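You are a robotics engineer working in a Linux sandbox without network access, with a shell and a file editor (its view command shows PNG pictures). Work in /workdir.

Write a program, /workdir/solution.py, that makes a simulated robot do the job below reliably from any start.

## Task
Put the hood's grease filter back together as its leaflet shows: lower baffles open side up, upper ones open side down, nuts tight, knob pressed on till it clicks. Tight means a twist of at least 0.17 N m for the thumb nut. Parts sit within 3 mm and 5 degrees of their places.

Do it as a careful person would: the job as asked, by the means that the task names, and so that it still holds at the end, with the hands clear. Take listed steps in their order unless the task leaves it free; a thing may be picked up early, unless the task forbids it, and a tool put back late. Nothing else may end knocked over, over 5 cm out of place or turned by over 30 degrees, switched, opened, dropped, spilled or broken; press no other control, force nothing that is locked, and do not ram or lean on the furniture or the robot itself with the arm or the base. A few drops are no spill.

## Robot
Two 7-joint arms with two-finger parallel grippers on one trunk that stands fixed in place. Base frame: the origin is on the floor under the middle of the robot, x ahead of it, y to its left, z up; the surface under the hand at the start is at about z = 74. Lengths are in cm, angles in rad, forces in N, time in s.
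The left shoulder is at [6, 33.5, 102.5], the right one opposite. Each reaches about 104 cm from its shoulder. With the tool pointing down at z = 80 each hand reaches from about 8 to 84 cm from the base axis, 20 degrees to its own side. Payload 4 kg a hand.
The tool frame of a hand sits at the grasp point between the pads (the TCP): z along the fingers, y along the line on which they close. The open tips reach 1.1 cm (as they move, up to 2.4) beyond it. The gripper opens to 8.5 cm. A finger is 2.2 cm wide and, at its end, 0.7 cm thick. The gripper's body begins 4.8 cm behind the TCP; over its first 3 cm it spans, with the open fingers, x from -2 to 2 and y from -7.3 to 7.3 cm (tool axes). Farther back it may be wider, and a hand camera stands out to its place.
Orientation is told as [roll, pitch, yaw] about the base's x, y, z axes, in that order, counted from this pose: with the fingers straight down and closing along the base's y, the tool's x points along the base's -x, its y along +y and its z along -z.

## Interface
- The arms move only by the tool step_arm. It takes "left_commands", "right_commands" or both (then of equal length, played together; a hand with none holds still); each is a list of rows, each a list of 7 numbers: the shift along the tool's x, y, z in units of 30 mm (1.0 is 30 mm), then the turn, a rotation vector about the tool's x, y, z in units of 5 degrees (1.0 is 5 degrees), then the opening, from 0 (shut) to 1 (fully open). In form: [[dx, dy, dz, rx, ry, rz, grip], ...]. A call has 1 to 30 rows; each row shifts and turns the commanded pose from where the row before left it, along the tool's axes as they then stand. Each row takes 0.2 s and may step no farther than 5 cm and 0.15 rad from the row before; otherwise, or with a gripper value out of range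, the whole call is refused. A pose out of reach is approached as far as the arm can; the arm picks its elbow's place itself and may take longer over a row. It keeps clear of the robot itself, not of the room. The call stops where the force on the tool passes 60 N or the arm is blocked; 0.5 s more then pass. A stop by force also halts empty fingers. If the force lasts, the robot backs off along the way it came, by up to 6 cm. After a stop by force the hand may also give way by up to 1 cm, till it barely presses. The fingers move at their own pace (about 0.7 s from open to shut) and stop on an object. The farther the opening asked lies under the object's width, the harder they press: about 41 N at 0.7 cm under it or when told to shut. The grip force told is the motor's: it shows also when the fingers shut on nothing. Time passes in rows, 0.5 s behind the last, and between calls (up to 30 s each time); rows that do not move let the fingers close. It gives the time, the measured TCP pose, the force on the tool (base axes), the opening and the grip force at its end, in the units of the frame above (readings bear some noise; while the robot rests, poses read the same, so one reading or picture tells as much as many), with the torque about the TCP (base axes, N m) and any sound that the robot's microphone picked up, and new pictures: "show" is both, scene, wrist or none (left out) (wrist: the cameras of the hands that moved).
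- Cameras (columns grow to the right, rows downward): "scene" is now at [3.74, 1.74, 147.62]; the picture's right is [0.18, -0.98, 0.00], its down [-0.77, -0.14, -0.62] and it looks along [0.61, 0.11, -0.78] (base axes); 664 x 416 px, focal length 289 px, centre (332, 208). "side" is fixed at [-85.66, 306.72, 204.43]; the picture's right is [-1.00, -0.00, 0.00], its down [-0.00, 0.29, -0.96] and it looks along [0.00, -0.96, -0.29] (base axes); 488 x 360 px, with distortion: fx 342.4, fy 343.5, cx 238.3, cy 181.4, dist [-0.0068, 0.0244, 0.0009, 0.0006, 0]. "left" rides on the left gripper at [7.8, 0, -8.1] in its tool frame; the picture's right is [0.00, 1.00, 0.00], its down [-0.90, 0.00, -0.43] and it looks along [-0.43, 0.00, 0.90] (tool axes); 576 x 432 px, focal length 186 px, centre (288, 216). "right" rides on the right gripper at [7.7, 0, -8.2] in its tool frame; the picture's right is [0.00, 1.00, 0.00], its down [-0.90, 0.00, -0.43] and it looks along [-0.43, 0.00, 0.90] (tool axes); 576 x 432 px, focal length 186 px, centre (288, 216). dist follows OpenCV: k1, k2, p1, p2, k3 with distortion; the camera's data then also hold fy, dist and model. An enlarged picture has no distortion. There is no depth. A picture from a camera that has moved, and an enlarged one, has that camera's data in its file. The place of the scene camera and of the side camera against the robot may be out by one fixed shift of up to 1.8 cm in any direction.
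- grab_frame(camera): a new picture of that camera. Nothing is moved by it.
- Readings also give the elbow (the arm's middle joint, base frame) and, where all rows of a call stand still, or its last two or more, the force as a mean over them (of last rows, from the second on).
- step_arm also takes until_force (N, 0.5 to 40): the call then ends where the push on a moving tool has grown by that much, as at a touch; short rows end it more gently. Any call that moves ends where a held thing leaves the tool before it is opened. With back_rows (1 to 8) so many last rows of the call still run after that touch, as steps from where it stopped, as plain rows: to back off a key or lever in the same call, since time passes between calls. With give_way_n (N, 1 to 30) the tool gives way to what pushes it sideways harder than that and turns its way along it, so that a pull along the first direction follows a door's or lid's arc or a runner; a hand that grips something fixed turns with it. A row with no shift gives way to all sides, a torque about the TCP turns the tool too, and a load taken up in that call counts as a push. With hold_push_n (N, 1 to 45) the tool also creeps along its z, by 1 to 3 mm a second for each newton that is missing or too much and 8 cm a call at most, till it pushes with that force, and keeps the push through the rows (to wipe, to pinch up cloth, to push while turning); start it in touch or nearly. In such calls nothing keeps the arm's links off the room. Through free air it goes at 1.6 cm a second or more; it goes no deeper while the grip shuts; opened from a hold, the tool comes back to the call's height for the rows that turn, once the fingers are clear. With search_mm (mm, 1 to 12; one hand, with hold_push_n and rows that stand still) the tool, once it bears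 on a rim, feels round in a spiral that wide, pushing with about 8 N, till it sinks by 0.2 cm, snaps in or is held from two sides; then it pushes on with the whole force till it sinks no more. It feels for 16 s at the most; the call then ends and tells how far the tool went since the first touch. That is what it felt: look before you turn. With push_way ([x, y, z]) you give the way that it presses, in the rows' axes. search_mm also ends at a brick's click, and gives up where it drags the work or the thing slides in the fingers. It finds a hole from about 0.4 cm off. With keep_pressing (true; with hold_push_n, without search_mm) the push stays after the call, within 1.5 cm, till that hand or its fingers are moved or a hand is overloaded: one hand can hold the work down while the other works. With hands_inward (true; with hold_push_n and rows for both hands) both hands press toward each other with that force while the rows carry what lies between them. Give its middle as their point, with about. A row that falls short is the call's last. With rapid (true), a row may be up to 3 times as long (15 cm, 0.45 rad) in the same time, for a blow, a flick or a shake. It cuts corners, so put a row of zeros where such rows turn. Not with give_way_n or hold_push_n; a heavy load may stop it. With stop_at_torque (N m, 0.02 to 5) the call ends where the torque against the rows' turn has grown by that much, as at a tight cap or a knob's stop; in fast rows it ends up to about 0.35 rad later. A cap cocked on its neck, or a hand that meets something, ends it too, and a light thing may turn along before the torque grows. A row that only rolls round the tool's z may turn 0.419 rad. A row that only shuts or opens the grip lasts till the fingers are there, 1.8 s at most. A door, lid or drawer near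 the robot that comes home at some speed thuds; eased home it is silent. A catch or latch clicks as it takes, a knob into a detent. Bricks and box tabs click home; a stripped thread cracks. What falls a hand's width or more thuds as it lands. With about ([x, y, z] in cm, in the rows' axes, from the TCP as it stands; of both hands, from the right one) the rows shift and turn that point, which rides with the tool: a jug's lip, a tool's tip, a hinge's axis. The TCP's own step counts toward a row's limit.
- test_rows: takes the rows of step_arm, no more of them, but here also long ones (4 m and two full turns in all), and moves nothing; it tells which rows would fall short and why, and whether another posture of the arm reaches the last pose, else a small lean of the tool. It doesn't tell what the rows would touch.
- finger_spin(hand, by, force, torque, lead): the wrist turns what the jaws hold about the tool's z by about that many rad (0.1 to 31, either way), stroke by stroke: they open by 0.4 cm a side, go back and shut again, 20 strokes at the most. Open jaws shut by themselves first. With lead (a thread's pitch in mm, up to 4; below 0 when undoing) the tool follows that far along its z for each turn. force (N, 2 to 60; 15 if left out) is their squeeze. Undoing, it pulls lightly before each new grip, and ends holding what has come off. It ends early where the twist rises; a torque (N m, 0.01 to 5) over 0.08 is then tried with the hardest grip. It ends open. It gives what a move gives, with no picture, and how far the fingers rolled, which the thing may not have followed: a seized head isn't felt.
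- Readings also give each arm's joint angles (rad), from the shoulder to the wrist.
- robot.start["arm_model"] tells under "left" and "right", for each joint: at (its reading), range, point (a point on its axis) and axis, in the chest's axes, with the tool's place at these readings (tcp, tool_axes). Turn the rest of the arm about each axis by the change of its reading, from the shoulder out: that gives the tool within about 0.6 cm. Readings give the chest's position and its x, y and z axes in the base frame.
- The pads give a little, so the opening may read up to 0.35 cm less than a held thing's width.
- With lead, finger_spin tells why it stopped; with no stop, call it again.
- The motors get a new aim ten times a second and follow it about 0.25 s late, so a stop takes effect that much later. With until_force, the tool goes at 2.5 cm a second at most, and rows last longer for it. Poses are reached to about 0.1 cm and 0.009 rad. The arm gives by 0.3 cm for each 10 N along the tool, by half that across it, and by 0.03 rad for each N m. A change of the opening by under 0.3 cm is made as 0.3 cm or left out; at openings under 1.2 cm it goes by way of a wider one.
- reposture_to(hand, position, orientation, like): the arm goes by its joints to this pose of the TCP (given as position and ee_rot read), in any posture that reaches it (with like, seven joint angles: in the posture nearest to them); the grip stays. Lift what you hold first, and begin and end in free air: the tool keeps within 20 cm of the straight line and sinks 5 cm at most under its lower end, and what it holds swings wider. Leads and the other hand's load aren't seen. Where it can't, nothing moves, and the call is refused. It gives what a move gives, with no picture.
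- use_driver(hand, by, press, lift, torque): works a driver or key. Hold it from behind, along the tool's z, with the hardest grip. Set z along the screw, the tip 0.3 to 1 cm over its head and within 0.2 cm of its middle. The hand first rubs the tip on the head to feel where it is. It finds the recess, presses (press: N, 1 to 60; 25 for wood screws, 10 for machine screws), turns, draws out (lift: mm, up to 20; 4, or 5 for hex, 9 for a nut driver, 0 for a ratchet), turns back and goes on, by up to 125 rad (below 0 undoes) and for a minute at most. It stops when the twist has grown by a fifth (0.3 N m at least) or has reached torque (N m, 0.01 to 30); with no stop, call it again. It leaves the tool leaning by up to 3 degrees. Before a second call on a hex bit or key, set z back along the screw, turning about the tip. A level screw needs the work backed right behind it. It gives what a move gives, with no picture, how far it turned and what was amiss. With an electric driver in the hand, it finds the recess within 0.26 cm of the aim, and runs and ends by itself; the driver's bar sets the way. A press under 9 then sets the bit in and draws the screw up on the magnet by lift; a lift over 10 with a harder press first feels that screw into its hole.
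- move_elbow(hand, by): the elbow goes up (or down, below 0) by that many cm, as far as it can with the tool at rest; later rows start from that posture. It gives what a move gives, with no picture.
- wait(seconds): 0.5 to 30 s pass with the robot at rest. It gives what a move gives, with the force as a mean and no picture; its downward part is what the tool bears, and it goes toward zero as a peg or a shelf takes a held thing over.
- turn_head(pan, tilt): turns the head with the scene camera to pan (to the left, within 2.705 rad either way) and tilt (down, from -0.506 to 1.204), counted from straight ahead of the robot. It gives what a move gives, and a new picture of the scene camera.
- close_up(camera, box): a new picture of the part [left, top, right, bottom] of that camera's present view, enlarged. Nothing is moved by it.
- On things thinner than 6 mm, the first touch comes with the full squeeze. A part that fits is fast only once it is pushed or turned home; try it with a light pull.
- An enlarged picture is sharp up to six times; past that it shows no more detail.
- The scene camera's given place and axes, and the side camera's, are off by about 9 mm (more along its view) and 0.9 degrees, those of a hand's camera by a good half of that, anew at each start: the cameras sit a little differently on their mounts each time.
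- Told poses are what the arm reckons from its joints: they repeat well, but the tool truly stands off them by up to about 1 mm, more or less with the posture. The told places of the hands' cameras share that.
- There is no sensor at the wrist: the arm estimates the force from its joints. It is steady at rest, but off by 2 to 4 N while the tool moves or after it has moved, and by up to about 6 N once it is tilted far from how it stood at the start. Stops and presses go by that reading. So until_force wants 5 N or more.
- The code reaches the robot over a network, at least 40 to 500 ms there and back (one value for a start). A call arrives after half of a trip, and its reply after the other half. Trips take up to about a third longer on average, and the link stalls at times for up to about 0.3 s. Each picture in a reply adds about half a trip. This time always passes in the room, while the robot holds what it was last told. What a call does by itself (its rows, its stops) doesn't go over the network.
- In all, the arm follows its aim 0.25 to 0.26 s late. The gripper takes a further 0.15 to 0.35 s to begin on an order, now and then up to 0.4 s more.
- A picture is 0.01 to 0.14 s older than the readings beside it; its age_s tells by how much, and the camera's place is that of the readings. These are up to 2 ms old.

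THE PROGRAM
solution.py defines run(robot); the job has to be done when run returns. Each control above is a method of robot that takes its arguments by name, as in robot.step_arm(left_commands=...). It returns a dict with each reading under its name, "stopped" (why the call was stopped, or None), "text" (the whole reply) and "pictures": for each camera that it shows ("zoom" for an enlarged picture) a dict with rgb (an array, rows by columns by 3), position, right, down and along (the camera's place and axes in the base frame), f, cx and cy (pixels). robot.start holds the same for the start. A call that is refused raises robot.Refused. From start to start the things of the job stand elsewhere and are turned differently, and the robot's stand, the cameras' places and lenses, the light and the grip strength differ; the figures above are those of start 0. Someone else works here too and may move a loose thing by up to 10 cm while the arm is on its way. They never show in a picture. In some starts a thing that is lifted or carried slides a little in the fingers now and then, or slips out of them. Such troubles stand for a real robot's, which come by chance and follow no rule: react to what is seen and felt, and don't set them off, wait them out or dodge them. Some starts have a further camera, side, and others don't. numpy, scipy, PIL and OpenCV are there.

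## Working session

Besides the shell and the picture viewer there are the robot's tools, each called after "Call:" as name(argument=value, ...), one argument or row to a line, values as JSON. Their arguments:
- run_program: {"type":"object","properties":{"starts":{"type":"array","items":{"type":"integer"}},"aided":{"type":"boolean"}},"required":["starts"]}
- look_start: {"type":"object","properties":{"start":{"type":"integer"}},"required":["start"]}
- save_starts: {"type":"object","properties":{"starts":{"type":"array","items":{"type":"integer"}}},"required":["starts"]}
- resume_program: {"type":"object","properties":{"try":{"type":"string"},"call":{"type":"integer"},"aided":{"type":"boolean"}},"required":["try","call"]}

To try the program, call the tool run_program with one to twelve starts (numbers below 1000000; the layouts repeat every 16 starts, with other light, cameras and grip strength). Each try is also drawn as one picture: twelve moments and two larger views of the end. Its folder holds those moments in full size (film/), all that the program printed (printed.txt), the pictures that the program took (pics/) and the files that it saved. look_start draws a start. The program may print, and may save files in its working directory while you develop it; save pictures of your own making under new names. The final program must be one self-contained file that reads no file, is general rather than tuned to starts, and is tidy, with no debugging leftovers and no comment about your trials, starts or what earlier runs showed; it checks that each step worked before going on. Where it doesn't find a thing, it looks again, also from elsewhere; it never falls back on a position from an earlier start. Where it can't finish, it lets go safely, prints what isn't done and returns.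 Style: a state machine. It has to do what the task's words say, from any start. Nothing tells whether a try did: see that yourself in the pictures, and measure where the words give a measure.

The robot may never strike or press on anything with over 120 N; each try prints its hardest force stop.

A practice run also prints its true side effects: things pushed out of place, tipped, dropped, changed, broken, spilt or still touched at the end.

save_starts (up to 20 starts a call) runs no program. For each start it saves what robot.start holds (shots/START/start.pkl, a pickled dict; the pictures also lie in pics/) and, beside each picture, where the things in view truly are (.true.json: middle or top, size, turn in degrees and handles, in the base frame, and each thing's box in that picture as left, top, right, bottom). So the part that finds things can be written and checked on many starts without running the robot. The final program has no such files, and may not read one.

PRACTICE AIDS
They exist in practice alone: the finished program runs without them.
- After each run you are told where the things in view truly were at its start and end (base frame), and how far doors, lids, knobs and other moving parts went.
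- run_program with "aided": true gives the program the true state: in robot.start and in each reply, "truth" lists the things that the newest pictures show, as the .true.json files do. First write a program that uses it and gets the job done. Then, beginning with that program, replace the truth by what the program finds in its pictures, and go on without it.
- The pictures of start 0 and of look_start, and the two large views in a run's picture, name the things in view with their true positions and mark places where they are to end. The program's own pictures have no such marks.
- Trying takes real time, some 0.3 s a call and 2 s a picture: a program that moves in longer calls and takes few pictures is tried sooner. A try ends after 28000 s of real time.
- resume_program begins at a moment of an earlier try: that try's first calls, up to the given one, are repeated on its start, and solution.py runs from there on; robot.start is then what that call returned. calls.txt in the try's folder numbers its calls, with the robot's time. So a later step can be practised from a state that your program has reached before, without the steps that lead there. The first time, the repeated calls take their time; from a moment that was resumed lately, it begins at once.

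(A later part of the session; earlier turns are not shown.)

Call:
run_program(
  starts=[0,8],
)

```text
start 0: the program ran to its end; ended at 796 s after 258 calls; force stops 0; side effects: none; picture: runs/013_start0/film.png
truly, at the start (base frame, cm): filter frame middle [70.5, 1.5, 77.2], turned -90.0 degrees; baffle middle [70.0, 19.0, 75.8], turned -90.0 degrees; baffle middle [70.0, 24.6, 75.8], turned -90.0 degrees; baffle middle [70.0, 30.2, 75.8], turned -90.0 degrees; baffle middle [72.6, 35.8, 75.8], turned -94.0 degrees; baffle middle [60.8, 46.6, 75.5], turned 102.0 degrees; baffle middle [70.0, -16.0, 75.8], turned 90.0 degrees; baffle middle [70.0, -21.8, 75.8], turned 90.0 degrees; baffle middle [70.0, -27.6, 75.8], turned 90.0 degrees; baffle middle [70.0, -33.4, 75.8], turned 90.0 degrees; clamp bar middle [56.2, 16.5, 75.6], turned -90.0 degrees; clamp bar middle [56.2, -13.5, 75.6], turned -90.0 degrees; thumb nut middle [44.2, 0.9, 74.7], turned 177.0 degrees; thumb nut middle [50.8, 15.5, 75.9], turned -90.0 degrees; thumb nut middle [44.9, -4.5, 74.7], turned 25.0 degrees; thumb nut middle [46.6, -10.4, 75.1], turned 62.0 degrees
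truly, at the end (base frame, cm): filter frame middle [70.5, 1.6, 77.2], turned -91.0 degrees; baffle middle [70.0, 19.0, 75.8], turned -90.0 degrees; baffle middle [70.0, 24.6, 75.8], turned -90.0 degrees; baffle middle [70.0, 30.2, 75.8], turned -90.0 degrees; baffle middle [72.6, 35.8, 75.8], turned -94.0 degrees; baffle middle [60.9, 46.6, 75.5], turned 101.0 degrees; baffle middle [70.0, -16.0, 75.8], turned 90.0 degrees; baffle middle [70.0, -21.8, 75.8], turned 90.0 degrees; baffle middle [70.0, -27.6, 75.8], turned 90.0 degrees; baffle middle [70.0, -33.4, 75.8], turned 90.0 degrees; clamp bar middle [61.7, 1.7, 77.9], turned -91.0 degrees; clamp bar middle [79.3, 1.6, 77.9], turned -91.0 degrees; thumb nut middle [61.8, 13.3, 79.0], turned -50.0 degrees; thumb nut middle [43.3, 19.9, 74.7], turned -68.0 degrees; thumb nut middle [79.2, -10.1, 79.0], turned 134.0 degrees; thumb nut middle [42.8, -10.4, 74.7], turned 135.0 degrees
Trouble: the right arm fell short of its aim
Done: the filter is together.
real time 773 cpu 51

start 8: the program ran to its end; ended at 798 s after 247 calls; force stops 0; side effects: none; picture: runs/013_start8/film.png
truly, at the start (base frame, cm): filter frame middle [74.5, -1.0, 77.2], turned -89.0 degrees; baffle middle [73.6, 16.5, 75.8], turned -89.0 degrees; baffle middle [73.6, 22.1, 75.8], turned -89.0 degrees; baffle middle [73.5, 27.7, 75.8], turned -89.0 degrees; baffle middle [73.4, 33.3, 75.8], turned -89.0 degrees; baffle middle [76.5, 43.6, 75.6], turned 84.0 degrees; baffle middle [74.3, -18.5, 75.8], turned 91.0 degrees; baffle middle [74.4, -24.3, 75.8], turned 91.0 degrees; baffle middle [74.5, -30.1, 75.8], turned 91.0 degrees; baffle middle [74.6, -35.9, 75.8], turned 91.0 degrees; clamp bar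 middle [59.9, 13.8, 75.6], turned -89.0 degrees; clamp bar middle [71.1, -43.9, 75.6], turned -5.0 degrees; thumb nut middle [47.1, 14.9, 74.7], turned 58.0 degrees; thumb nut middle [46.5, -1.6, 74.7], turned 2.0 degrees; thumb nut middle [46.1, 4.3, 74.7], turned -36.0 degrees; thumb nut middle [50.3, -17.2, 75.2], turned 94.0 degrees
truly, at the end (base frame, cm): filter frame middle [74.5, -1.0, 77.2], turned -89.0 degrees; baffle middle [73.7, 16.5, 75.8], turned -89.0 degrees; baffle middle [73.6, 22.1, 75.8], turned -89.0 degrees; baffle middle [73.5, 27.7, 75.8], turned -89.0 degrees; baffle middle [73.4, 33.3, 75.8], turned -89.0 degrees; baffle middle [76.5, 43.7, 75.6], turned 85.0 degrees; baffle middle [74.3, -18.5, 75.8], turned 91.0 degrees; baffle middle [74.4, -24.3, 75.8], turned 91.0 degrees; baffle middle [74.5, -30.1, 75.8], turned 91.0 degrees; baffle middle [74.6, -35.9, 75.8], turned 91.0 degrees; clamp bar middle [65.7, -1.1, 77.9], turned -89.0 degrees; clamp bar middle [83.3, -0.8, 77.9], turned 91.0 degrees; thumb nut middle [65.5, 10.5, 79.0], turned 165.0 degrees; thumb nut middle [83.4, -12.5, 79.0], turned 112.0 degrees; thumb nut middle [46.1, 4.3, 74.7], turned -36.0 degrees; thumb nut middle [46.5, -17.2, 74.7], turned -150.0 degrees
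Trouble: the right arm fell short of its aim
Done: the filter is together.
real time 783 cpu 51
```

```bash
cd /workdir && ls && wc -l src/*.py && cat src/g_job.py
```

```text
dev
pics
runs
shots
solution.py
src
start0
summ.py
  179 src/a_geometry.py
   69 src/b_parts.py
  162 src/c_vision.py
  215 src/d_survey.py
  170 src/e_arm.py
   95 src/f_grips.py
  469 src/g_job.py
 1359 total
# ------------------------------------------------------------------ the job

NUT_TORQUE = 0.24
KNOB_FORCES = (36, 45)
TOUCH = 7
SURE, FAIR = 0.72, 0.55
MOST_TROUBLES, MOST_STATES = 25, 300


class Job:
    """The state machine. Each state is a method that returns the next state, or raises Trouble."""

    def __init__(self, robot):
        self.arms = [Arm(robot, name) for name in ("left", "right")]
        self.frame = self.home = self.bench = self.knob_side = None
        self.seats, self.loose, self.tried = [], [], []
        self.surveys = self.troubles = 0
        self.surveyed = False
        # The part in work, its seat (None while it is only moved aside), its poses before and after,
        # the planned grip, and the TCP's pose in the part's axes while the part is held.
        self.part = self.seat = self.origin = self.target = self.grip = self.hold = None

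    # -------------------------------------------------------------- what is where

    def seated(self, seat):
        return Thing(seat.shape, self.frame.pose @ seat.place)

    def assembly(self, but=None):
        pin = Thing(KNOB_PIN, self.frame.pose @ level((0, STUD_Y * self.knob_side, RIM_Z)))
        return [self.frame, pin, *(self.seated(seat) for seat in self.seats if seat.filled and seat is not but)]

    def screens(self, thing):
        """What may hide some of the thing from a camera."""
        things = [*self.assembly(), *(part for part in self.loose if not part.shape.round)]
        near = (other for other in things if other.distance([thing.position])[0] < thing.shape.radius + 4)
        return [self.bench.board, *(other for other in near if other is not thing)]

    def obstacles(self):
        return [self.bench.surroundings, self.bench.board, *self.assembly(), *self.loose]

    def work_place(self):
        """Where the frame lies during the work: near enough for the far studs, and still on the board."""
        room = self.bench.half_size[0] + placed(inv(self.bench.pose), self.home[:3, 3])[0] - WALL_X
        for draw in np.arange(0, room + 0.4, 0.2):
            place = self.home @ pose([-draw, 0, 0])
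            far_studs = [(arm, placed(place, [STUD_X, STUD_Y * arm.side, CARRY_Z - BOARD_Z])) for arm in self.arms]
            if max(arm.stretch(hand_pose(stud, 0)) for arm, stud in far_studs) < Arm.REACH - 4:
                break
        return place

    def lane(self):
        """The ground that the frame passes over."""
        near = placed(inv(self.home), self.work_place()[:3, 3])[0] - FRAME.half_length
        return Thing(Shape([(near, FRAME.half_length, -FRAME.half_width, FRAME.half_width, -2, 5)]), self.home)

    def inward(self):
        """The way from the seat to the frame's middle, in the frame's axes."""
        return np.arctan2(-self.seat.place[1, 3], -self.seat.place[0, 3])

    def height_over_seat(self):
        return (inv(self.target) @ self.arm.tool @ inv(self.hold))[2, 3]

    # -------------------------------------------------------------- moves that several states use

    def use(self, arm):
        if arm is not self.arm:
            self.park(self.arm)
        self.arm = arm

    def park(self, arm):
        arm.move(raised(arm.aim, max(CARRY_Z + 3 - tips_of(arm.aim)[2], 0)), hand_pose((35, 37 * arm.side, 104), 0))

    def travel(self, target, opening):
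        """Takes the empty hand to the target over everything on the bench."""
        arm = self.arm
        over = [raised(tool, max(CARRY_Z + 1.5 - tips_of(tool)[2], 0)) for tool in (arm.aim, target)]
        if over[0][2, 3] > arm.aim[2, 3] + 2:
            arm.move(over[0])
        arm.opening = opening
        arm.move(*over, target, rest=2)

    def carry(self, target):
        """Lifts the held part and takes it over the target."""
        self.arm.move(at_carry_height(self.arm.aim, self.hold), stride=1.2)
        self.arm.move(at_carry_height(target @ self.hold, self.hold), stride=2.5, rest=2)

    def reach_round(self, tool):
        """Brings the open fingers down along their own axis."""
        arm = self.arm
        arm.settle(drawn_back(tool, 1.8))
        if arm.move(tool, stride=0.6, until_force=TOUCH + 2) and norm(arm.tool[:3, 3] - tool[:3, 3]) > 0.25:
            raise Trouble("the fingers met something on their way down")

    def close_on(self, tool, width):
        self.reach_round(tool)
        self.arm.set_opening(0)
        if not max(width - 0.45, width / 3) < self.arm.width < width + 0.25:
            raise Trouble(f"the fingers hold {self.arm.width} cm, not {width:.1f} cm")

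    def lower_onto(self, target):
        """Lowers the held part till it is at the target or touches something."""
        self.arm.move(raised(target, -0.25) @ self.hold, stride=0.25, until_force=TOUCH)

    def let_go(self):
        self.part.pose, self.hold = self.arm.tool @ inv(self.hold), None
        self.arm.set_opening(self.grip.release)

    # -------------------------------------------------------------- looks that several states use

    def find_frame(self):
        """Looks for the frame over a wide area, from several places if need be."""
        arm = self.arm
        expected = self.frame.position if self.frame else np.array([68, 0, BOARD_Z])
        for side in (0, 10, -10):
            self.travel(arm.viewpoint(expected + [0, side, 0], 36, lean=0.25), FULL_OPENING)
            seeds = [expected + [x, y, 0] for y in (0, 9, -9, 18, -18) for x in (3, -3, 9, -9)]
            guesses = [(Thing(FRAME, level((*seed[:2], BOARD_Z))), (3, 3, 0, 0, 0, 0.08)) for seed in seeds]
            seen, share = best_fit(guesses, arm.look(), [], enough=0.62)
            if share > 0.45:
                self.frame = seen
                return
        raise Lost("the frame was not found")

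    def see_frame(self, around=None, spread=0.3):
        """Takes the frame's pose from a new picture, of its whole or of the part around a point."""
        points = self.frame.points()
        view = self.arm.look(points if around is None else points[norm(points - around, axis=1) < 14])
        expected = Thing(FRAME, level((*self.frame.position[:2], BOARD_Z), yaw_of(self.frame.pose)))
        seen, share = fit(expected, view, (spread, spread, 0.05, 0.002, 0.002, spread / 20), self.screens(self.frame))
        if share < 0.5:
            raise Lost("the frame is not where it was")
        self.frame.pose = seen.pose

    def see_held_part(self):
        """Takes the part's pose in the hand from a new picture, as it may slide in the fingers."""
        arm, shape = self.arm, self.part.shape
        expected = Thing(shape, arm.tool @ inv(self.hold))
        spreads = ([(0.12, 0.05, 0.15, 0.005, 0.02, 0), (0.4, 0.05, 0.4, 0.005, 0.15, 0)] if shape.round else
                   [(0.2, 0.06, 0.12, 0.005, 0.012, 0.006), (0.8, 0.1, 0.4, 0.01, 0.1, 0.01)])
        seen, share = best_fit([(expected, spread) for spread in spreads], arm.look_at(expected, 0.5), [], SURE)
        if share < FAIR:
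            raise Trouble(f"the {NAMES[shape]} is not as it was taken")
        self.part.pose, self.hold = seen.pose, inv(seen.pose) @ arm.tool

    def aim_at_seat(self):
        """Looks at the held part and at the frame, and renews the target from that."""
        self.see_held_part()
        in_frame = inv(self.frame.pose) @ self.target
        self.see_frame(around=self.part.position)
        self.target = self.frame.pose @ in_frame

    def examine(self, part):
        """Looks at a loose part from above and settles what it is and how it lies."""
        heading = 0 if part.shape.round else wrapped(yaw_of(part.pose), np.pi)
        self.use(max(self.arms, key=lambda arm: arm.side * part.position[1] + 15 * (arm is self.arm)))
        self.travel(self.arm.viewpoint(part.position, 19 if part.shape.round else 23, heading, 0.15), 5)
        view, others = self.arm.look_at(part, 2.2), self.screens(part)
        seen, share = identify(part, view, self.bench, others)
        if share < SURE:
            fallen = identify(part, view, self.bench, others, fallen_guesses)
            seen, share = fallen if fallen[1] > share + 0.05 else (seen, share)
        if share < (SURE + FAIR) / 2:
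            self.loose.remove(part)
            raise Lost(f"the {NAMES[part.shape]} is not where it was")
        part.shape, part.pose = seen.shape, seen.pose

    def see_over_seat(self):
        """The nut or the knob that was left on its seat, and its height over that seat."""
        seat = self.seat
        place = self.seated(seat).pose
        tools = [hand_pose(place[:3, 3] + (seat.shape.height + 1.6) * UP, self.inward() + aside)
                 for aside in (0, 0.5, -0.5, 1, -1)]
        arm, tool = min(itertools.product(self.arms, tools),
                        key=lambda way: way[0].strain(way[1]) + (way[0] is not self.arm))
        self.use(arm)
        self.travel(tool, 2 * seat.shape.half_width + 1.3)
        self.see_frame(around=place[:3, 3], spread=0.6)
        expected = Thing(seat.shape, raised(self.seated(seat).pose, 0.2))
        seen, share = fit(expected, arm.look_at(expected, 0.8), (0.1, 0.1, 0.3, 0.03, 0.03, 0), self.assembly(but=seat))
        offset = (inv(self.seated(seat).pose) @ seen.pose)[:3, 3]
        print("over seat", offset.round(2), round(tilt_of(seen.pose), 3))
        if share < FAIR or norm(offset[:2]) > 0.35:
            seat.filled = False
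            self.loose.append(seen)
            raise Trouble(f"the {NAMES[seat.shape]} has left its seat")
        return seen, offset[2]

    # -------------------------------------------------------------- states: getting to know the bench

    def prepare(self):
        """Finds the frame, and learns from it how each hand's camera sits and how it renders colours."""
        for arm in self.arms:
            arm.raise_elbow()
        self.park(next(arm for arm in self.arms if arm is not self.arm))
        self.find_frame()
        for arm in self.arms:
            self.use(arm)
            views = []
            for heading, lean in ((0, 0.4), (1.3 * arm.side, 0.1), (-1.3 * arm.side, 0.3), (0, 0)):
                self.travel(arm.viewpoint(self.frame.position, 25 + self.troubles, heading, lean), FULL_OPENING)
                views.append(arm.look(self.frame.points()))
            mount_error, frame_pose, consistent = calibrate(self.frame, views, [])
            if not consistent:
                raise Trouble(f"the {arm.name} camera's views of the frame disagree")
            arm.mount_error, self.frame.pose = mount_error, frame_pose
            for view in views:
                view.camera = view.told @ mount_error
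            arm.wood_tint = wood_tint(self.frame, views[0])
        pins = {side: Thing(KNOB_PIN, self.frame.pose @ level((0, STUD_Y * side, RIM_Z))) for side in SIDES}
        self.knob_side = max(SIDES, key=lambda side: sum(
            fit(pins[side], view, (0.03, 0.03, 0, 0, 0, 0), [self.frame])[1] for view in views))
        self.home = level((*self.frame.position[:2], BOARD_Z), yaw_of(self.frame.pose))
        self.seats = leaflet_seats(self.knob_side)
        return self.survey

    def survey(self):
        """Maps the bench and the loose parts, each time from somewhat other places."""
        if self.surveys:
            self.find_frame()
        shift = 3 * np.array([np.sin(2 * self.surveys), np.sin(3 * self.surveys), 0])
        self.surveys += 1
        views = []
        for arm in sorted(self.arms, key=lambda arm: arm is not self.arm):
            self.use(arm)
            for x, y, lean in ((-6, 28, 0.25), (-27, 22, 0.05)):
                station = self.home[:3, 3] + [x, y * arm.side, 26] + shift
                self.travel(arm.within_reach(hand_pose(station, 0, lean)), FULL_OPENING)
                views.append((arm.look(), arm.wood_tint))
        if not self.bench:
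            plan = Plan(views)
            self.bench = Bench(plan.patch("wood", 0.75), plan.patch("table", 4))
        on_frame = [part for part in self.loose if (abs(placed(inv(self.frame.pose), part.position))[:2] < (11, 14)).all()]
        self.loose, self.surveyed = on_frame + loose_parts(views, self.bench, self.frame), True
        print("loose", [(NAMES[part.shape][:7], part.position.round(1).tolist()) for part in self.loose])
        return self.choose

    def choose(self):
        """Decides what comes next."""
        if not self.surveyed:
            return self.survey
        self.seat = next((seat for seat in self.seats if not seat.done), None)
        if not self.seat:
            return self.return_frame
        if self.seat.filled:
            return self.check_nut if self.seat.shape is NUT else self.press_knob
        if not any(seat.filled for seat in self.seats) and self.frame.stray(self.work_place()) > 1.5:
            lane, self.seat = self.lane(), None
            self.part = next((part for part in self.loose if lane.distance(part.points()).min() < 1.2), None)
            return self.pick_up if self.part else self.draw_frame
        parts = [part for part in self.loose if part.shape is self.seat.shape]
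        if not parts:
            raise Lost(f"no {NAMES[self.seat.shape]} was found")
        place = self.seated(self.seat).position
        self.part = min(parts, key=lambda part: (self.frame.distance([part.position])[0] > 6.5,
                                                 self.tried.count(part), norm(part.position - place)))
        return self.pick_up

    # -------------------------------------------------------------- states: moving the frame

    def slide_frame(self, place, handle, width):
        """Takes the frame by the handle (a point in its axes) and slides it along the board to the place."""
        holds = [hand_pose(handle + 1.1 * np.sin(lean) * UP, side * np.pi / 2, lean)
                 for side in SIDES for lean in (0.2, 0.35)]
        arm, hold = min(itertools.product(self.arms, holds),
                        key=lambda way: way[0].strain(self.frame.pose @ way[1], place @ way[1]))
        self.use(arm)
        self.travel(drawn_back(self.frame.pose @ hold, APPROACH + 2), width + 1.4)
        self.see_frame(spread=0.6)
        self.close_on(self.frame.pose @ hold, width)
        goal = place @ hold
        blocked = arm.move(raised(goal, arm.aim[2, 3] - goal[2, 3]), stride=0.5, until_force=30)
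        self.frame.pose = arm.tool @ inv(hold)
        arm.set_opening(width + 1.4)
        arm.move(drawn_back(arm.aim, APPROACH + 2), rest=2)
        self.see_frame(spread=0.8)
        if self.frame.stray(place) > 1.5:
            raise (Lost if blocked else Trouble)("the frame did not slide to its place")

    def draw_frame(self):
        self.slide_frame(self.work_place(), np.array([-WALL_X, 0, 0.9]), 0.35)
        return self.choose

    def return_frame(self):
        self.slide_frame(self.home, np.array([-STUD_X, 0, RIM_Z + 0.25]), 2 * BAR.half_width)
        return self.finish

    # -------------------------------------------------------------- states: moving a part

    def seat_targets(self):
        """The part's poses in its seat. Over a stud or a pin the camera looks from the frame's middle."""
        place = self.seated(self.seat).pose
        if not self.seat.shape.round:
            return [(0, place @ level((0, 0, 0), yaw)) for yaw in (0, np.pi)]
        return [(abs(aside), place @ level((0, 0, 0), self.inward() + aside)) for aside in (0, 0.5, -0.5, 1, -1)]

    def aside_targets(self):
        """The part's poses on free ground near by, where both arms reach a small part."""
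        obstacles = [thing for thing in (self.lane(), *self.assembly(), *self.loose) if thing is not self.part]
        worst = max if self.part.shape.round else min
        spots = sorted(self.bench.free_spots(self.part, obstacles, room=3),
                       key=lambda spot: worst(arm.stretch(hand_pose(spot[:3, 3], 0)) for arm in self.arms) > 66)
        yaws = np.arange(8) * np.pi / 4 if self.part.shape.round else (0, np.pi)
        return [(0.2 * k, spot @ level((0, 0, 0), yaw)) for k, spot in enumerate(spots[:12:4]) for yaw in yaws]

    def pick_up(self):
        """Takes the part and carries it over its seat or, if it can't go there as it lies, over free ground."""
        part = self.part
        self.examine(part)
        if self.seat and part.shape is not self.seat.shape:
            return self.choose
        self.tried.append(part)
        way = None
        if self.seat and not is_tipped(part):
            way = choose_grip(self.arms, part, self.seat_targets(), self.obstacles())
        if not way:
            self.seat, way = None, choose_grip(self.arms, part, self.aside_targets(), self.obstacles())
        if not way:
            raise Trouble(f"the {NAMES[part.shape]} can't be gripped where it lies")
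        arm, self.grip, part.pose, self.target = way
        print("grip", NAMES[part.shape], arm.name, round(self.grip.cost, 2), self.grip.width, self.target[:3, 3].round(1))
        self.use(arm)
        self.travel(drawn_back(part.pose @ self.grip.hold, APPROACH), self.grip.opening)
        tipping = 0.04 if tilt_of(part.pose) > 0.05 else 0.003
        spread = (0.3, 0.3, 0.08 + 4 * tipping, tipping, tipping, 0 if part.shape.round else 0.015)
        seen, share = fit(part, arm.look_at(part, 0.8), spread, self.screens(part))
        if share < FAIR:
            raise Trouble(f"the {NAMES[part.shape]} has moved")
        self.origin = part.pose = seen.pose
        self.close_on(part.pose @ self.grip.hold, self.grip.width)
        self.hold = self.grip.hold
        self.carry(self.target)
        if not self.seat:
            return self.set_down
        return self.start_thread if part.shape is NUT else self.insert

    def set_down(self):
        """Puts the held part on free ground."""
        self.see_held_part()
        self.arm.move(raised(self.target, 1) @ self.hold, stride=1.5)
        self.lower_onto(self.target)
        self.let_go()
        self.arm.move(drawn_back(self.arm.aim, 3), stride=1.5)
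        return self.choose

    def insert(self):
        """Lowers the held part over its pins till it lies in its seat."""
        arm, seat = self.arm, self.seat
        self.aim_at_seat()
        for _ in range(4):
            arm.settle(raised(self.target, seat.entry + 0.35) @ self.hold)
            self.aim_at_seat()
            arm.settle(raised(self.target, seat.entry + 0.15) @ self.hold)
            self.lower_onto(self.target)
            print("height", round(self.height_over_seat(), 2))
            if self.height_over_seat() < (0.6 if seat.shape is KNOB else 0.3):
                self.let_go()
                return self.check_seat
        raise Trouble(f"the {NAMES[seat.shape]} does not go into its seat")

    def check_seat(self):
        """Sees from above whether the part that was let go lies in its seat."""
        arm, seat, part = self.arm, self.seat, self.part
        arm.move(raised(arm.aim, 4), stride=1.5, rest=2)
        if part.shape is not KNOB:
            in_frame = inv(self.frame.pose) @ self.target
            self.see_frame()
            expected = Thing(part.shape, self.frame.pose @ in_frame)
            seen, share = fit(expected, arm.look_at(part, 1), (0.2, 0.2, 0.25, 0.02, 0.03, 0.02), self.assembly())
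            part.pose = seen.pose
            print("stray", round(seen.stray(expected.pose), 2), share)
            if share < FAIR or seen.stray(expected.pose) > 0.45:
                raise Trouble(f"the {NAMES[part.shape]} does not lie in its seat")
            seat.done = True
        self.loose.remove(part)
        seat.filled = True
        return self.choose

    # -------------------------------------------------------------- states: making things fast

    def start_thread(self):
        """Sets the held nut on its stud and gives it most of a turn under a light push."""
        arm = self.arm
        self.aim_at_seat()
        self.target = self.target @ level((0, 0, 0), 2.3 - arm.roll(arm.aim))
        arm.move(at_carry_height(self.target @ self.hold, self.hold))
        arm.settle(raised(self.target, self.seat.entry + 0.2) @ self.hold)
        arm.move(self.target @ self.hold, stride=0.15, until_force=TOUCH - 1)
        print("height", round(self.height_over_seat(), 2))
        for _ in range(2):
            nut = arm.aim @ inv(self.hold)
            arm.play([nut @ level((0, 0, 0), -angle) @ self.hold for angle in 0.14 * np.arange(1, 18)], hold_push_n=5)
        print("height", round(self.height_over_seat(), 2))
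        self.hold, self.seat.filled = None, True
        self.loose.remove(self.part)
        return self.tighten

    def tighten(self):
        """Spins the nut between the fingers down till it takes the torque."""
        for _ in range(4):
            stopped = self.arm.spin(by=31, force=15, torque=NUT_TORQUE, lead=1)
            self.seat.forced = "rose to the torque" in stopped
            if stopped:
                break
        self.arm.set_opening(2 * NUT.half_width + 1.3)
        return self.check_nut

    def check_nut(self):
        """A nut is tight if it took the torque and lies on the bar. If not, the fingers go round it again."""
        nut, height = self.see_over_seat()
        if self.seat.forced and height < 0.22:
            self.seat.done = True
            return self.choose
        self.reach_round(level(nut.position, swing_and_heading(self.arm.aim)[1]) @ next(round_grips(NUT)).hold)
        return self.tighten

    def press_knob(self):
        """Presses on the knob's head with shut fingers till it clicks."""
        knob, height = self.see_over_seat()
        if self.seat.forced and height < 0.22:
            self.seat.done = True
            return self.choose
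        arm = self.arm
        arm.opening = 0
        arm.settle(hand_pose(placed(knob.pose, [0, 0, KNOB.height + 0.9]), swing_and_heading(arm.aim)[1]))
        for force in KNOB_FORCES:
            arm.play([arm.aim] * 20, hold_push_n=force)
            if "heard" in arm.reply["text"]:
                break
        self.seat.forced = True
        arm.move(raised(arm.aim, 2), stride=1)
        return self.press_knob

    # -------------------------------------------------------------- states: trouble and the end

    def recover(self):
        """Gets the hand clear. A part that is still held goes back to where it was taken from."""
        arm = self.arm
        if self.hold is not None:
            if arm.width > self.grip.width / 2:
                self.carry(self.origin)
                self.lower_onto(self.origin)
            self.let_go()
        if arm.opening < arm.width + 0.1 and arm.width < 5 and arm.reading("grip_force") > 5:
            arm.set_opening(max(arm.width + 0.6, 1.25))
        if tips_of(arm.aim)[2] < CARRY_Z:
            arm.move(drawn_back(arm.aim, 4), stride=1.5)
        return self.choose if self.seats else self.prepare

    def finish(self):
        self.park(self.arm)
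        left = [NAMES[seat.shape] for seat in self.seats if not seat.done]
        print("Not done: " + ", ".join(left) if left or not self.seats else "Done: the filter is together.")


def run(robot):
    job = Job(robot)
    state = job.prepare
    for _ in range(MOST_STATES):
        try:
            print("state", state.__name__)
            state = state()
        except (Trouble, robot.Refused) as trouble:
            print(f"Trouble: {trouble}")
            job.troubles += 1
            job.surveyed &= not isinstance(trouble, Lost)
            state = job.recover if job.troubles < 6 else None
        if not state:
            return
```

```bash
cd /workdir && cat src/a_geometry.py src/b_parts.py
```

```text
"""Puts the hood's grease filter back together as its leaflet shows.

The parts are found with the hand cameras, by fitting edge models to the pictures. The far studs
lie beyond the reach of an upright hand, so the loose frame is drawn nearer for the work and pushed
back afterwards. Lengths are in cm, angles in rad, forces in N; poses are 4 x 4 matrices.
"""
import itertools
from dataclasses import dataclass
from functools import cached_property, lru_cache

import cv2
import numpy as np
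from numpy.linalg import inv, norm
from scipy.spatial import ConvexHull
from scipy.spatial.transform import Rotation

SIDES = (-1, 1)
UP = np.array([0.0, 0.0, 1.0])


class Trouble(Exception):
    """A step did not go as expected; the state machine looks again and goes on from there."""


class Lost(Trouble):
    """A thing is not where it was thought to be, so the bench has to be surveyed again."""


# ------------------------------------------------------------------ poses

def turn(vector):
    return Rotation.from_rotvec(vector).as_matrix()


def turn_vector(axes):
    return Rotation.from_matrix(axes[:3, :3]).as_rotvec()


def pose(position=(0, 0, 0), axes=np.eye(3)):
    matrix = np.eye(4)
    matrix[:3, :3], matrix[:3, 3] = axes, position
    return matrix


def level(position, yaw=0.0):
    return pose(position, turn(yaw * UP))


def nudge(step):
    """The pose made of a shift (first three numbers) and a rotation vector (last three)."""
    return pose(step[:3], turn(step[3:]))


def placed(matrix, points):
    return np.asarray(points) @ matrix[:3, :3].T + matrix[:3, 3]


def raised(matrix, height):
    return pose(height * UP) @ matrix


def yaw_of(matrix):
    return np.arctan2(matrix[1, 0], matrix[0, 0])


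def tilt_of(matrix):
    return np.arccos(np.clip(matrix[2, 2], -1, 1))


def wrapped(angle, period=2 * np.pi):
    return (angle + period / 2) % period - period / 2


# ------------------------------------------------------------------ shapes

class Shape:
    """A union of boxes (x0, x1, y0, y1, z0, z1) and upright rods (x, y, radius, z0, z1).

    Holes (x, y, radius, z) only add their rims to the edges that a camera can see.
    """

    def __init__(self, boxes=(), rods=(), holes=()):
        self.boxes = np.sort(np.reshape(boxes, (-1, 3, 2)), axis=2)
        self.rods = np.reshape(rods, (-1, 5))
        rims = [self._ring(x, y, radius, z) for x, y, radius, *ends in rods for z in ends]
        edges = np.concatenate([*self._box_edges(), *rims])
        points, _, first, second = edges.transpose(1, 0, 2)
        filled = sum(self.contains(points + 0.01 * (a * first + b * second)).astype(int)
                     for a in SIDES for b in SIDES)
        edges = np.concatenate([edges[filled % 2 == 1], *(self._ring(*hole) for hole in holes)])
        self.points, self.tangents = edges[:, 0], edges[:, 1]
        self.radius = norm(self.points, axis=1).max()
        self.half_length, self.half_width, self.height = self.points.max(axis=0)
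        self.round = not len(self.boxes)

    def _box_edges(self):
        axes = np.eye(3)
        for box, (i, j, k) in itertools.product(self.boxes, ((0, 1, 2), (1, 2, 0), (2, 0, 1))):
            length = box[i, 1] - box[i, 0]
            count = int(np.clip(length / 0.25, 1, 28))
            for a, b in itertools.product(box[j], box[k]):
                along = box[i, 0] + length * (np.arange(count) + 0.5) / count
                points = np.outer(along, axes[i]) + a * axes[j] + b * axes[k]
                yield np.stack(np.broadcast_arrays(points, axes[i], axes[j], axes[k]), axis=1)

    @staticmethod
    def _ring(x, y, radius, z):
        angles = np.linspace(0, 2 * np.pi, int(6 + 36 * radius), endpoint=False)
        outward = np.stack([np.cos(angles), np.sin(angles), 0 * angles], axis=1)
        parts = [x, y, z] + radius * outward, np.cross(UP, outward), outward, UP
        return np.stack(np.broadcast_arrays(*parts), axis=1)

    def edges(self, eye):
        """Points and tangents of the edges, with the rods' outlines as they show from the eye."""
        points, tangents = [self.points], [self.tangents]
        for x, y, radius, low, high in self.rods:
            bearing = np.arctan2(eye[1] - y, eye[0] - x)
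            half = np.arccos(radius / max(np.hypot(eye[0] - x, eye[1] - y), radius))
            heights = np.arange(low + 0.1, high - 0.05, 0.15)
            for angle in (bearing - half, bearing + half):
                foot = [x + radius * np.cos(angle), y + radius * np.sin(angle), 0]
                points.append(foot + np.outer(heights, UP))
                tangents.append(np.tile(UP, (len(heights), 1)))
        return np.concatenate(points), np.concatenate(tangents)

    def distance(self, points):
        """Signed distance of each point from the shape."""
        points = np.asarray(points)[:, None]
        beyond_boxes = np.maximum(self.boxes[..., 0] - points, points - self.boxes[..., 1])
        radial = norm(points[..., :2] - self.rods[:, :2], axis=2) - self.rods[:, 2]
        axial = np.maximum(self.rods[:, 3] - points[..., 2], points[..., 2] - self.rods[:, 4])
        beyond = np.concatenate([beyond_boxes, np.stack([radial, axial, np.minimum(axial, 0)], 2)], 1)
        outside = norm(np.maximum(beyond, 0), axis=2)
        return np.where(outside > 0, outside, beyond.max(axis=2)).min(axis=1)

    def contains(self, points):
        return self.distance(points) <= 0

    def hides(self, points, eye, skin=0.02):
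        """Which of the points the shape hides from the eye."""
        points = points[:, None]
        way = eye - points + 1e-9
        ends = (self.boxes[..., 0] + skin - points) / way, (self.boxes[..., 1] - skin - points) / way
        enter, leave = np.minimum(*ends).max(axis=2), np.maximum(*ends).min(axis=2)
        offset, flat = points[..., :2] - self.rods[:, :2], way[..., :2]
        speed = (flat ** 2).sum(axis=2)
        middle = -(offset * flat).sum(axis=2) / speed
        slack = middle ** 2 - ((offset ** 2).sum(axis=2) - (self.rods[:, 2] - skin) ** 2) / speed
        half = np.sqrt(np.maximum(slack, 0))
        ends = [(z - points[..., 2]) / way[..., 2] for z in (self.rods[:, 3] + skin, self.rods[:, 4] - skin)]
        enter = np.hstack([enter, np.maximum(middle - half, np.minimum(*ends))])
        leave = np.hstack([leave, np.minimum(middle + half, np.maximum(*ends))])
        return ((enter < leave) & (leave > 0) & (enter < 1)).any(axis=1)


@dataclass(eq=False)
class Thing:
    shape: Shape
    pose: np.ndarray

    @property
    def position(self):
        return self.pose[:3, 3]

    def points(self):
        return placed(self.pose, self.shape.points)

    def distance(self, points):
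        return self.shape.distance(placed(inv(self.pose), points))

    def gap(self, other):
        return min(self.distance(other.points()).min(), other.distance(self.points()).min())

    def stray(self, place):
        """How far the thing's ends are from where they would be in that place."""
        ends = self.shape.points * ([0, 0, 1] if self.shape.round else 1)
        return norm(placed(self.pose, ends) - placed(place, ends), axis=1).max()


# ------------------------------------------------------------------ the filter's parts

# Every part has its origin under its middle as it lies in the filter, and its length along x.
# The frame's x runs along the baffles, away from the robot.
TABLE_Z, BOARD_Z = 74.0, 75.2
RIM_Z, LEDGE_Z, POST_Z, STUD_Z = 2.23, 0.45, 2.03, 4.02
PIN_X, PITCH, WALL_X = 7.2, 4.2, 9.925
STUD_X, STUD_Y = 8.81, 11.6
LOWER_ROWS = PITCH * np.array([-2, 2, -1, 0, 1])
UPPER_ROWS = PITCH * np.array([1.5, 0.5, -0.5, -1.5])

FRAME = Shape(
    boxes=[(-10.08, 10.08, 10.45 * s, 12.75 * s, 0, RIM_Z) for s in SIDES]
    + [(9.77 * s, 10.08 * s, -10.45, 10.45, 0, RIM_Z) for s in SIDES]
    + [(6.2 * s, 9.77 * s, -10.45, 10.45, 0, LEDGE_Z) for s in SIDES]
    + [(6.4 * s, 8.0 * s, y - 0.5, y + 0.5, LEDGE_Z, POST_Z) for s in SIDES for y in UPPER_ROWS],
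    rods=[(PIN_X * s, y, 0.23, LEDGE_Z, 1.1) for s in SIDES for y in LOWER_ROWS]
    + [(PIN_X * s, y, 0.23, POST_Z, 2.65) for s in SIDES for y in UPPER_ROWS]
    + [(STUD_X * s, STUD_Y * t, 0.29, RIM_Z, STUD_Z - 0.13) for s in SIDES for t in SIDES])
KNOB_PIN = Shape(rods=[(0, 0, 0.4, 0, 0.8), (0, 0, 0.24, 0.8, 1.05)])
FLANGES = [(-9.5, 9.5, 1.335 * s, 1.5 * s, 0, 1.17) for s in SIDES]
LOWER = Shape(boxes=FLANGES + [(-9.5, 9.5, -1.335, 1.335, 0, 0.15)],
              holes=[(PIN_X * s, 0, 0.31, 0.15) for s in SIDES])
UPPER = Shape(boxes=FLANGES + [(-9.5, 9.5, -1.335, 1.335, 1.02, 1.17)],
              holes=[(PIN_X * s, 0, 0.31, 1.17) for s in SIDES])
BAR = Shape(boxes=[(-12.8, 12.8, -0.89, 0.89, 0, 0.87)], holes=[(STUD_Y * s, 0, 0.37, 0.87) for s in SIDES])
NUT = Shape(rods=[(0, 0, 0.705, 0, 0.5), (0, 0, 1.233, 0.5, 1.4)], holes=[(0, 0, 0.32, z) for z in (0, 1.4)])
KNOB = Shape(rods=[(0, 0, 0.8, 0, 1.5), (0, 0, 1.15, 1.5, 2.41)])
NAMES = {LOWER: "lower baffle", UPPER: "upper baffle", BAR: "clamp bar", NUT: "thumb nut", KNOB: "knob"}


@dataclass(eq=False)
class Seat:
    """A part's place in the frame. The part meets its pins when it is the entry's height over it."""
    shape: Shape
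    place: np.ndarray
    entry: float
    filled: bool = False
    forced: bool = False
    done: bool = False


def leaflet_seats(knob_side):
    return [*(Seat(LOWER, level((0, y, LEDGE_Z)), 1.6) for y in LOWER_ROWS),
            *(Seat(UPPER, level((0, y, POST_Z - 1.0)), 0.9) for y in UPPER_ROWS),
            *(Seat(BAR, level((STUD_X * s, 0, RIM_Z), np.pi / 2), 1.8) for s in (1, -1)),
            *(Seat(NUT, level((STUD_X * s, STUD_Y * t, RIM_Z + 0.9)), 0.9) for s in (1, -1) for t in SIDES),
            Seat(KNOB, level((0, STUD_Y * knob_side, RIM_Z)), 1.1)]


def tip_length(opening):
    """How far the fingertips reach beyond the TCP at this opening."""
    return np.sqrt(5.75 ** 2 - (opening / 2 - 0.55) ** 2) - 3.3


@lru_cache(maxsize=None)
def gripper_shape(opening, with_camera=False):
    inner, tip = opening / 2, tip_length(opening)
    boxes = [(-2, 2, -7.3, 7.3, -8, -4.8), (-4, 4, -4.5, 4.5, -20, -7.8)]
    for s in SIDES:
        boxes += [(-1.1, 1.1, s * inner, s * (inner + 0.7), tip - 3.8, tip),
                  (-0.75, 0.75, s * (inner + 0.7), s * (inner + 0.95), tip - 1.4, tip - 1),
                  (-0.75, 0.75, s * (inner + 0.7), s * (inner + 1.35), tip - 2, tip - 1.4),
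                  (-1.1, 1.1, s * (inner + 0.7), s * (inner + 1.9), tip - 4, tip - 2),
                  (-2, 2, s * inner / 2, s * (inner + 3), -4.8, tip - 3.6),
                  (-1.5, 1.5, s * inner, s * (inner + 4.5), -4.8, tip - 5.2)]
    return Shape(boxes + [(4, 11, -4.5, 4.5, -13, -6)] * with_camera)
```

```bash
cd /workdir && cat src/c_vision.py
```

```text
# ------------------------------------------------------------------ fitting shapes to pictures

DIRECTIONS = 8
EDGE_CONTRAST = 4.0


class View:
    """A hand camera's picture, with the camera's pose and the gripper that stands in front of it."""

    def __init__(self, picture, mount_error, gripper):
        axes = np.stack([picture[name] for name in ("right", "down", "along")], axis=1)
        self.told = pose(picture["position"], Rotation.from_matrix(axes).as_matrix())
        self.camera = self.told @ mount_error
        self.gripper = gripper
        self.focal = picture["f"]
        self.centre = np.array([picture["cx"], picture["cy"]]) - 0.5
        self.rgb = np.asarray(picture["rgb"])
        self.size = np.array(self.rgb.shape[1::-1])
        self.image = cv2.GaussianBlur(16 * np.sqrt(self.rgb.astype(np.float32) + 4), (0, 0), 0.7)

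    def pixels(self, points):
        """Pixels of points that are given in the camera's axes."""
        return self.centre + self.focal * points[..., :2] / np.maximum(points[..., 2:], 0.1)

    def project(self, points):
        return self.pixels(placed(inv(self.camera), points))

    def sees(self, points, things=()):
        pixels = self.project(points)
        seen = ((pixels > 3) & (pixels < self.size - 4)).all(axis=1)
        for thing in (self.gripper, *things):
            inward = inv(thing.pose)
            seen[seen] = ~thing.shape.hides(placed(inward, points[seen]), placed(inward, self.camera[:3, 3]))
        return seen

    def visible_edges(self, thing, others):
        points, tangents = thing.shape.edges(placed(inv(thing.pose), self.camera[:3, 3]))
        seen = self.sees(placed(thing.pose, points), [thing, *others])
        return points[seen], tangents[seen]

    def trace(self, to_camera, points, tangents):
        """Pixels of edge points, and the edges' normals there."""
        pixels = self.pixels(placed(to_camera, points))
        along = self.pixels(placed(to_camera, points + 0.01 * tangents)) - pixels
        return pixels, along[:, ::-1] * [1, -1] / (norm(along, axis=1, keepdims=True) + 1e-12)

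    @cached_property
    def edge_distances(self):
        """For each direction, how far every pixel is from an edge that faces that way."""
        slopes = np.stack([cv2.Sobel(self.image, cv2.CV_32F, *order) for order in ((1, 0), (0, 1))])
        strongest = (slopes ** 2).sum(axis=0).argmax(axis=2)
        dx, dy = np.take_along_axis(slopes, strongest[None, ..., None], axis=3)[..., 0]
        edges = cv2.Canny(dx.astype(np.int16), dy.astype(np.int16), 5 * EDGE_CONTRAST, 10 * EDGE_CONTRAST,
                          L2gradient=True) > 0
        facing = np.arctan2(dy, dx) * DIRECTIONS / np.pi
        masks = (edges & (abs(wrapped(facing - k, DIRECTIONS)) < 1) for k in range(DIRECTIONS))
        return np.stack([cv2.distanceTransform(np.uint8(~mask), cv2.DIST_L2, 3) for mask in masks])

    def nearest_edges(self, pixels, normals, width):
        """Offset and contrast of the likeliest edge along each normal, within about this many pixels."""
        offsets = np.arange(-np.ceil(2.5 * width) - 1, np.ceil(2.5 * width) + 1.1, 0.5)
        across = pixels[:, None] + normals[:, None] * offsets[:, None]
        along = normals[:, None, ::-1] * [1, -1]
        profile = np.mean([cv2.remap(self.image, np.float32(across + k * along), None, cv2.INTER_LINEAR,
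                                     borderMode=cv2.BORDER_REPLICATE) for k in range(-2, 3)], axis=0)
        slope = norm(profile[:, 2:] - profile[:, :-2], axis=2)
        before, here, after = slope[:, :-2], slope[:, 1:-1], slope[:, 2:]
        contrast = np.where((here >= before) & (here > after), here, 0)
        peak = offsets[2:-2] + 0.25 * (before - after) / np.minimum(before - 2 * here + after, -1e-6)
        best = (np.sqrt(contrast) * np.exp(-0.5 * (offsets[2:-2] / width) ** 2)).argmax(axis=1)
        rows = np.arange(len(best))
        return np.clip(peak[rows, best], offsets[0], offsets[-1]), contrast[rows, best]

    def scale(self, thing):
        """Pixels for a cm at the thing."""
        return self.focal / max(placed(inv(self.camera), thing.position)[2], 5.0)


def search(thing, view, spread, others):
    """The pose within about twice the spread (shift and turn in its own axes) that suits the edges best."""
    random = np.random.default_rng(0)
    points, tangents = view.visible_edges(thing, others)
    if len(points) < 10:
        return thing.pose
    chosen = random.permutation(len(points))[:250]
    points, tangents = points[chosen], tangents[chosen]
    to_camera = inv(view.camera) @ thing.pose
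    distances = view.edge_distances
    reach = view.scale(thing) * max(spread[:3].max(), spread[3:].max() * thing.shape.radius)
    steps = random.uniform(-2, 2, (4000, 6)) * np.where(np.arange(4000) % 4, 1, 0.3)[:, None]
    for fineness in (0.2, 0.1, 0.05, 0.025, 0.012):
        turns = (to_camera[:3, :3] @ turn(steps[:, 3:] * spread[3:])).transpose(0, 2, 1).astype(np.float32)
        shifts = placed(to_camera, steps[:, :3] * spread[:3]).astype(np.float32)
        spots, ways = np.float32(points) @ turns + shifts[:, None], np.float32(tangents) @ turns
        ways = ways[..., :2] * spots[..., 2:] - spots[..., :2] * ways[..., 2:]
        facing = np.rint(np.arctan2(-ways[..., 0], ways[..., 1]) * (DIRECTIONS / np.pi)).astype(int) % DIRECTIONS
        pixels = np.clip(np.rint(view.pixels(spots)), 0, view.size - 1).astype(int)
        misses = distances[facing, pixels[..., 1], pixels[..., 0]] / max(fineness * reach, 1.2)
        scores = (1 / (1 + misses ** 2)).mean(axis=1) - 0.003 * (steps ** 2)[:, spread > 0].sum(axis=1)
        best = steps[np.argsort(-scores)[:40]]
        steps = np.concatenate([best, np.repeat(best, 25, axis=0) + random.normal(0, fineness, (1000, 6))])
    return thing.pose @ nudge(best[0] * spread)


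def refine(thing, views, others, to_camera, start, spread, widths):
    """Robust least squares: the numbers for which the edges, put by to_camera(numbers, view), lie on the
    pictures' edges. The numbers are expected within the spread of zero. Also gives the share of edges found."""
    edges = [(view, *view.visible_edges(thing, others)) for view in views]
    edges = [entry for entry in edges if len(entry[1]) >= 10]
    numbers, found = np.array(start, float), 0.0
    for width in widths if edges else ():
        slopes, misses, weights, hits = [], [], [], []
        for view, points, tangents in edges:
            unit = max(1.0, 0.04 * view.scale(thing))
            pixels, normals = view.trace(to_camera(numbers, view), points, tangents)
            offsets, contrast = view.nearest_edges(pixels, normals, width * unit)
            moved = [view.pixels(placed(to_camera(numbers + 1e-3 * step, view), points))
                     for step in np.diag(spread)]
            slopes.append(1e3 * ((moved - pixels) * normals).sum(axis=2).T / unit)
            misses.append(offsets / unit)
            weights.append(np.clip(contrast / (2 * EDGE_CONTRAST), 0, 1) ** 2)
            hits.append((abs(offsets) < 1.2 * unit) & (contrast > EDGE_CONTRAST))
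        slopes, misses, weights = map(np.concatenate, (slopes, misses, weights))
        step, astray = np.zeros(len(spread)), numbers / np.maximum(spread, 1e-9)
        for _ in range(4):
            weighted = slopes.T * weights / (1 + ((misses - slopes @ step) / (0.4 * width)) ** 2)
            step = np.linalg.solve(weighted @ slopes + np.eye(len(step)), weighted @ misses - astray)
        numbers, found = numbers + step * spread, np.concatenate(hits).mean()
    return numbers, found


def fit(thing, view, spread, others):
    """The thing as the picture shows it, near where it is expected, and the share of its edges found."""
    spread = np.array(spread, float)
    others = [other for other in others if other is not thing]
    rough = Thing(thing.shape, search(thing, view, spread, others))
    offset = inv(thing.pose) @ rough.pose
    expected = inv(view.camera) @ thing.pose
    step, found = refine(rough, [view], others, lambda numbers, _: expected @ nudge(numbers),
                         np.r_[offset[:3, 3], turn_vector(offset)], spread, (2, 1.5, 1.2, 1, 1))
    return Thing(thing.shape, thing.pose @ nudge(step)), found


def calibrate(frame, views, others):
    """The error of the camera's mount and the frame's pose, from views of the frame at several headings."""
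    spread = np.r_[[0.5] * 3, [0.01] * 3, 1, 1, 0.05, 0.002, 0.002, 0.03, ([0.03] * 3 + [0.001] * 3) * len(views)]
    start = np.zeros(len(spread))
    for k, view in enumerate(views):
        seen, _ = fit(frame, view, (0.6, 0.6, 0.4, 0.01, 0.01, 0.015), others)
        view.camera = frame.pose @ inv(seen.pose) @ view.camera
        offset = inv(view.told) @ view.camera
        start[12 + 6 * k:18 + 6 * k] = np.r_[offset[:3, 3], turn_vector(offset)]

    def to_camera(numbers, view):
        posture = numbers[12 + 6 * views.index(view):][:6]
        return inv(view.told @ nudge(numbers[:6] + posture)) @ frame.pose @ nudge(numbers[6:12])

    numbers, found = refine(frame, views, others, to_camera, start, spread, (2, 2, 1.5, 1, 1))
    worst_posture = abs(numbers[12:].reshape(-1, 6)[:, :3]).max()
    return nudge(numbers[:6]), frame.pose @ nudge(numbers[6:12]), found > 0.5 and worst_posture < 0.2
```

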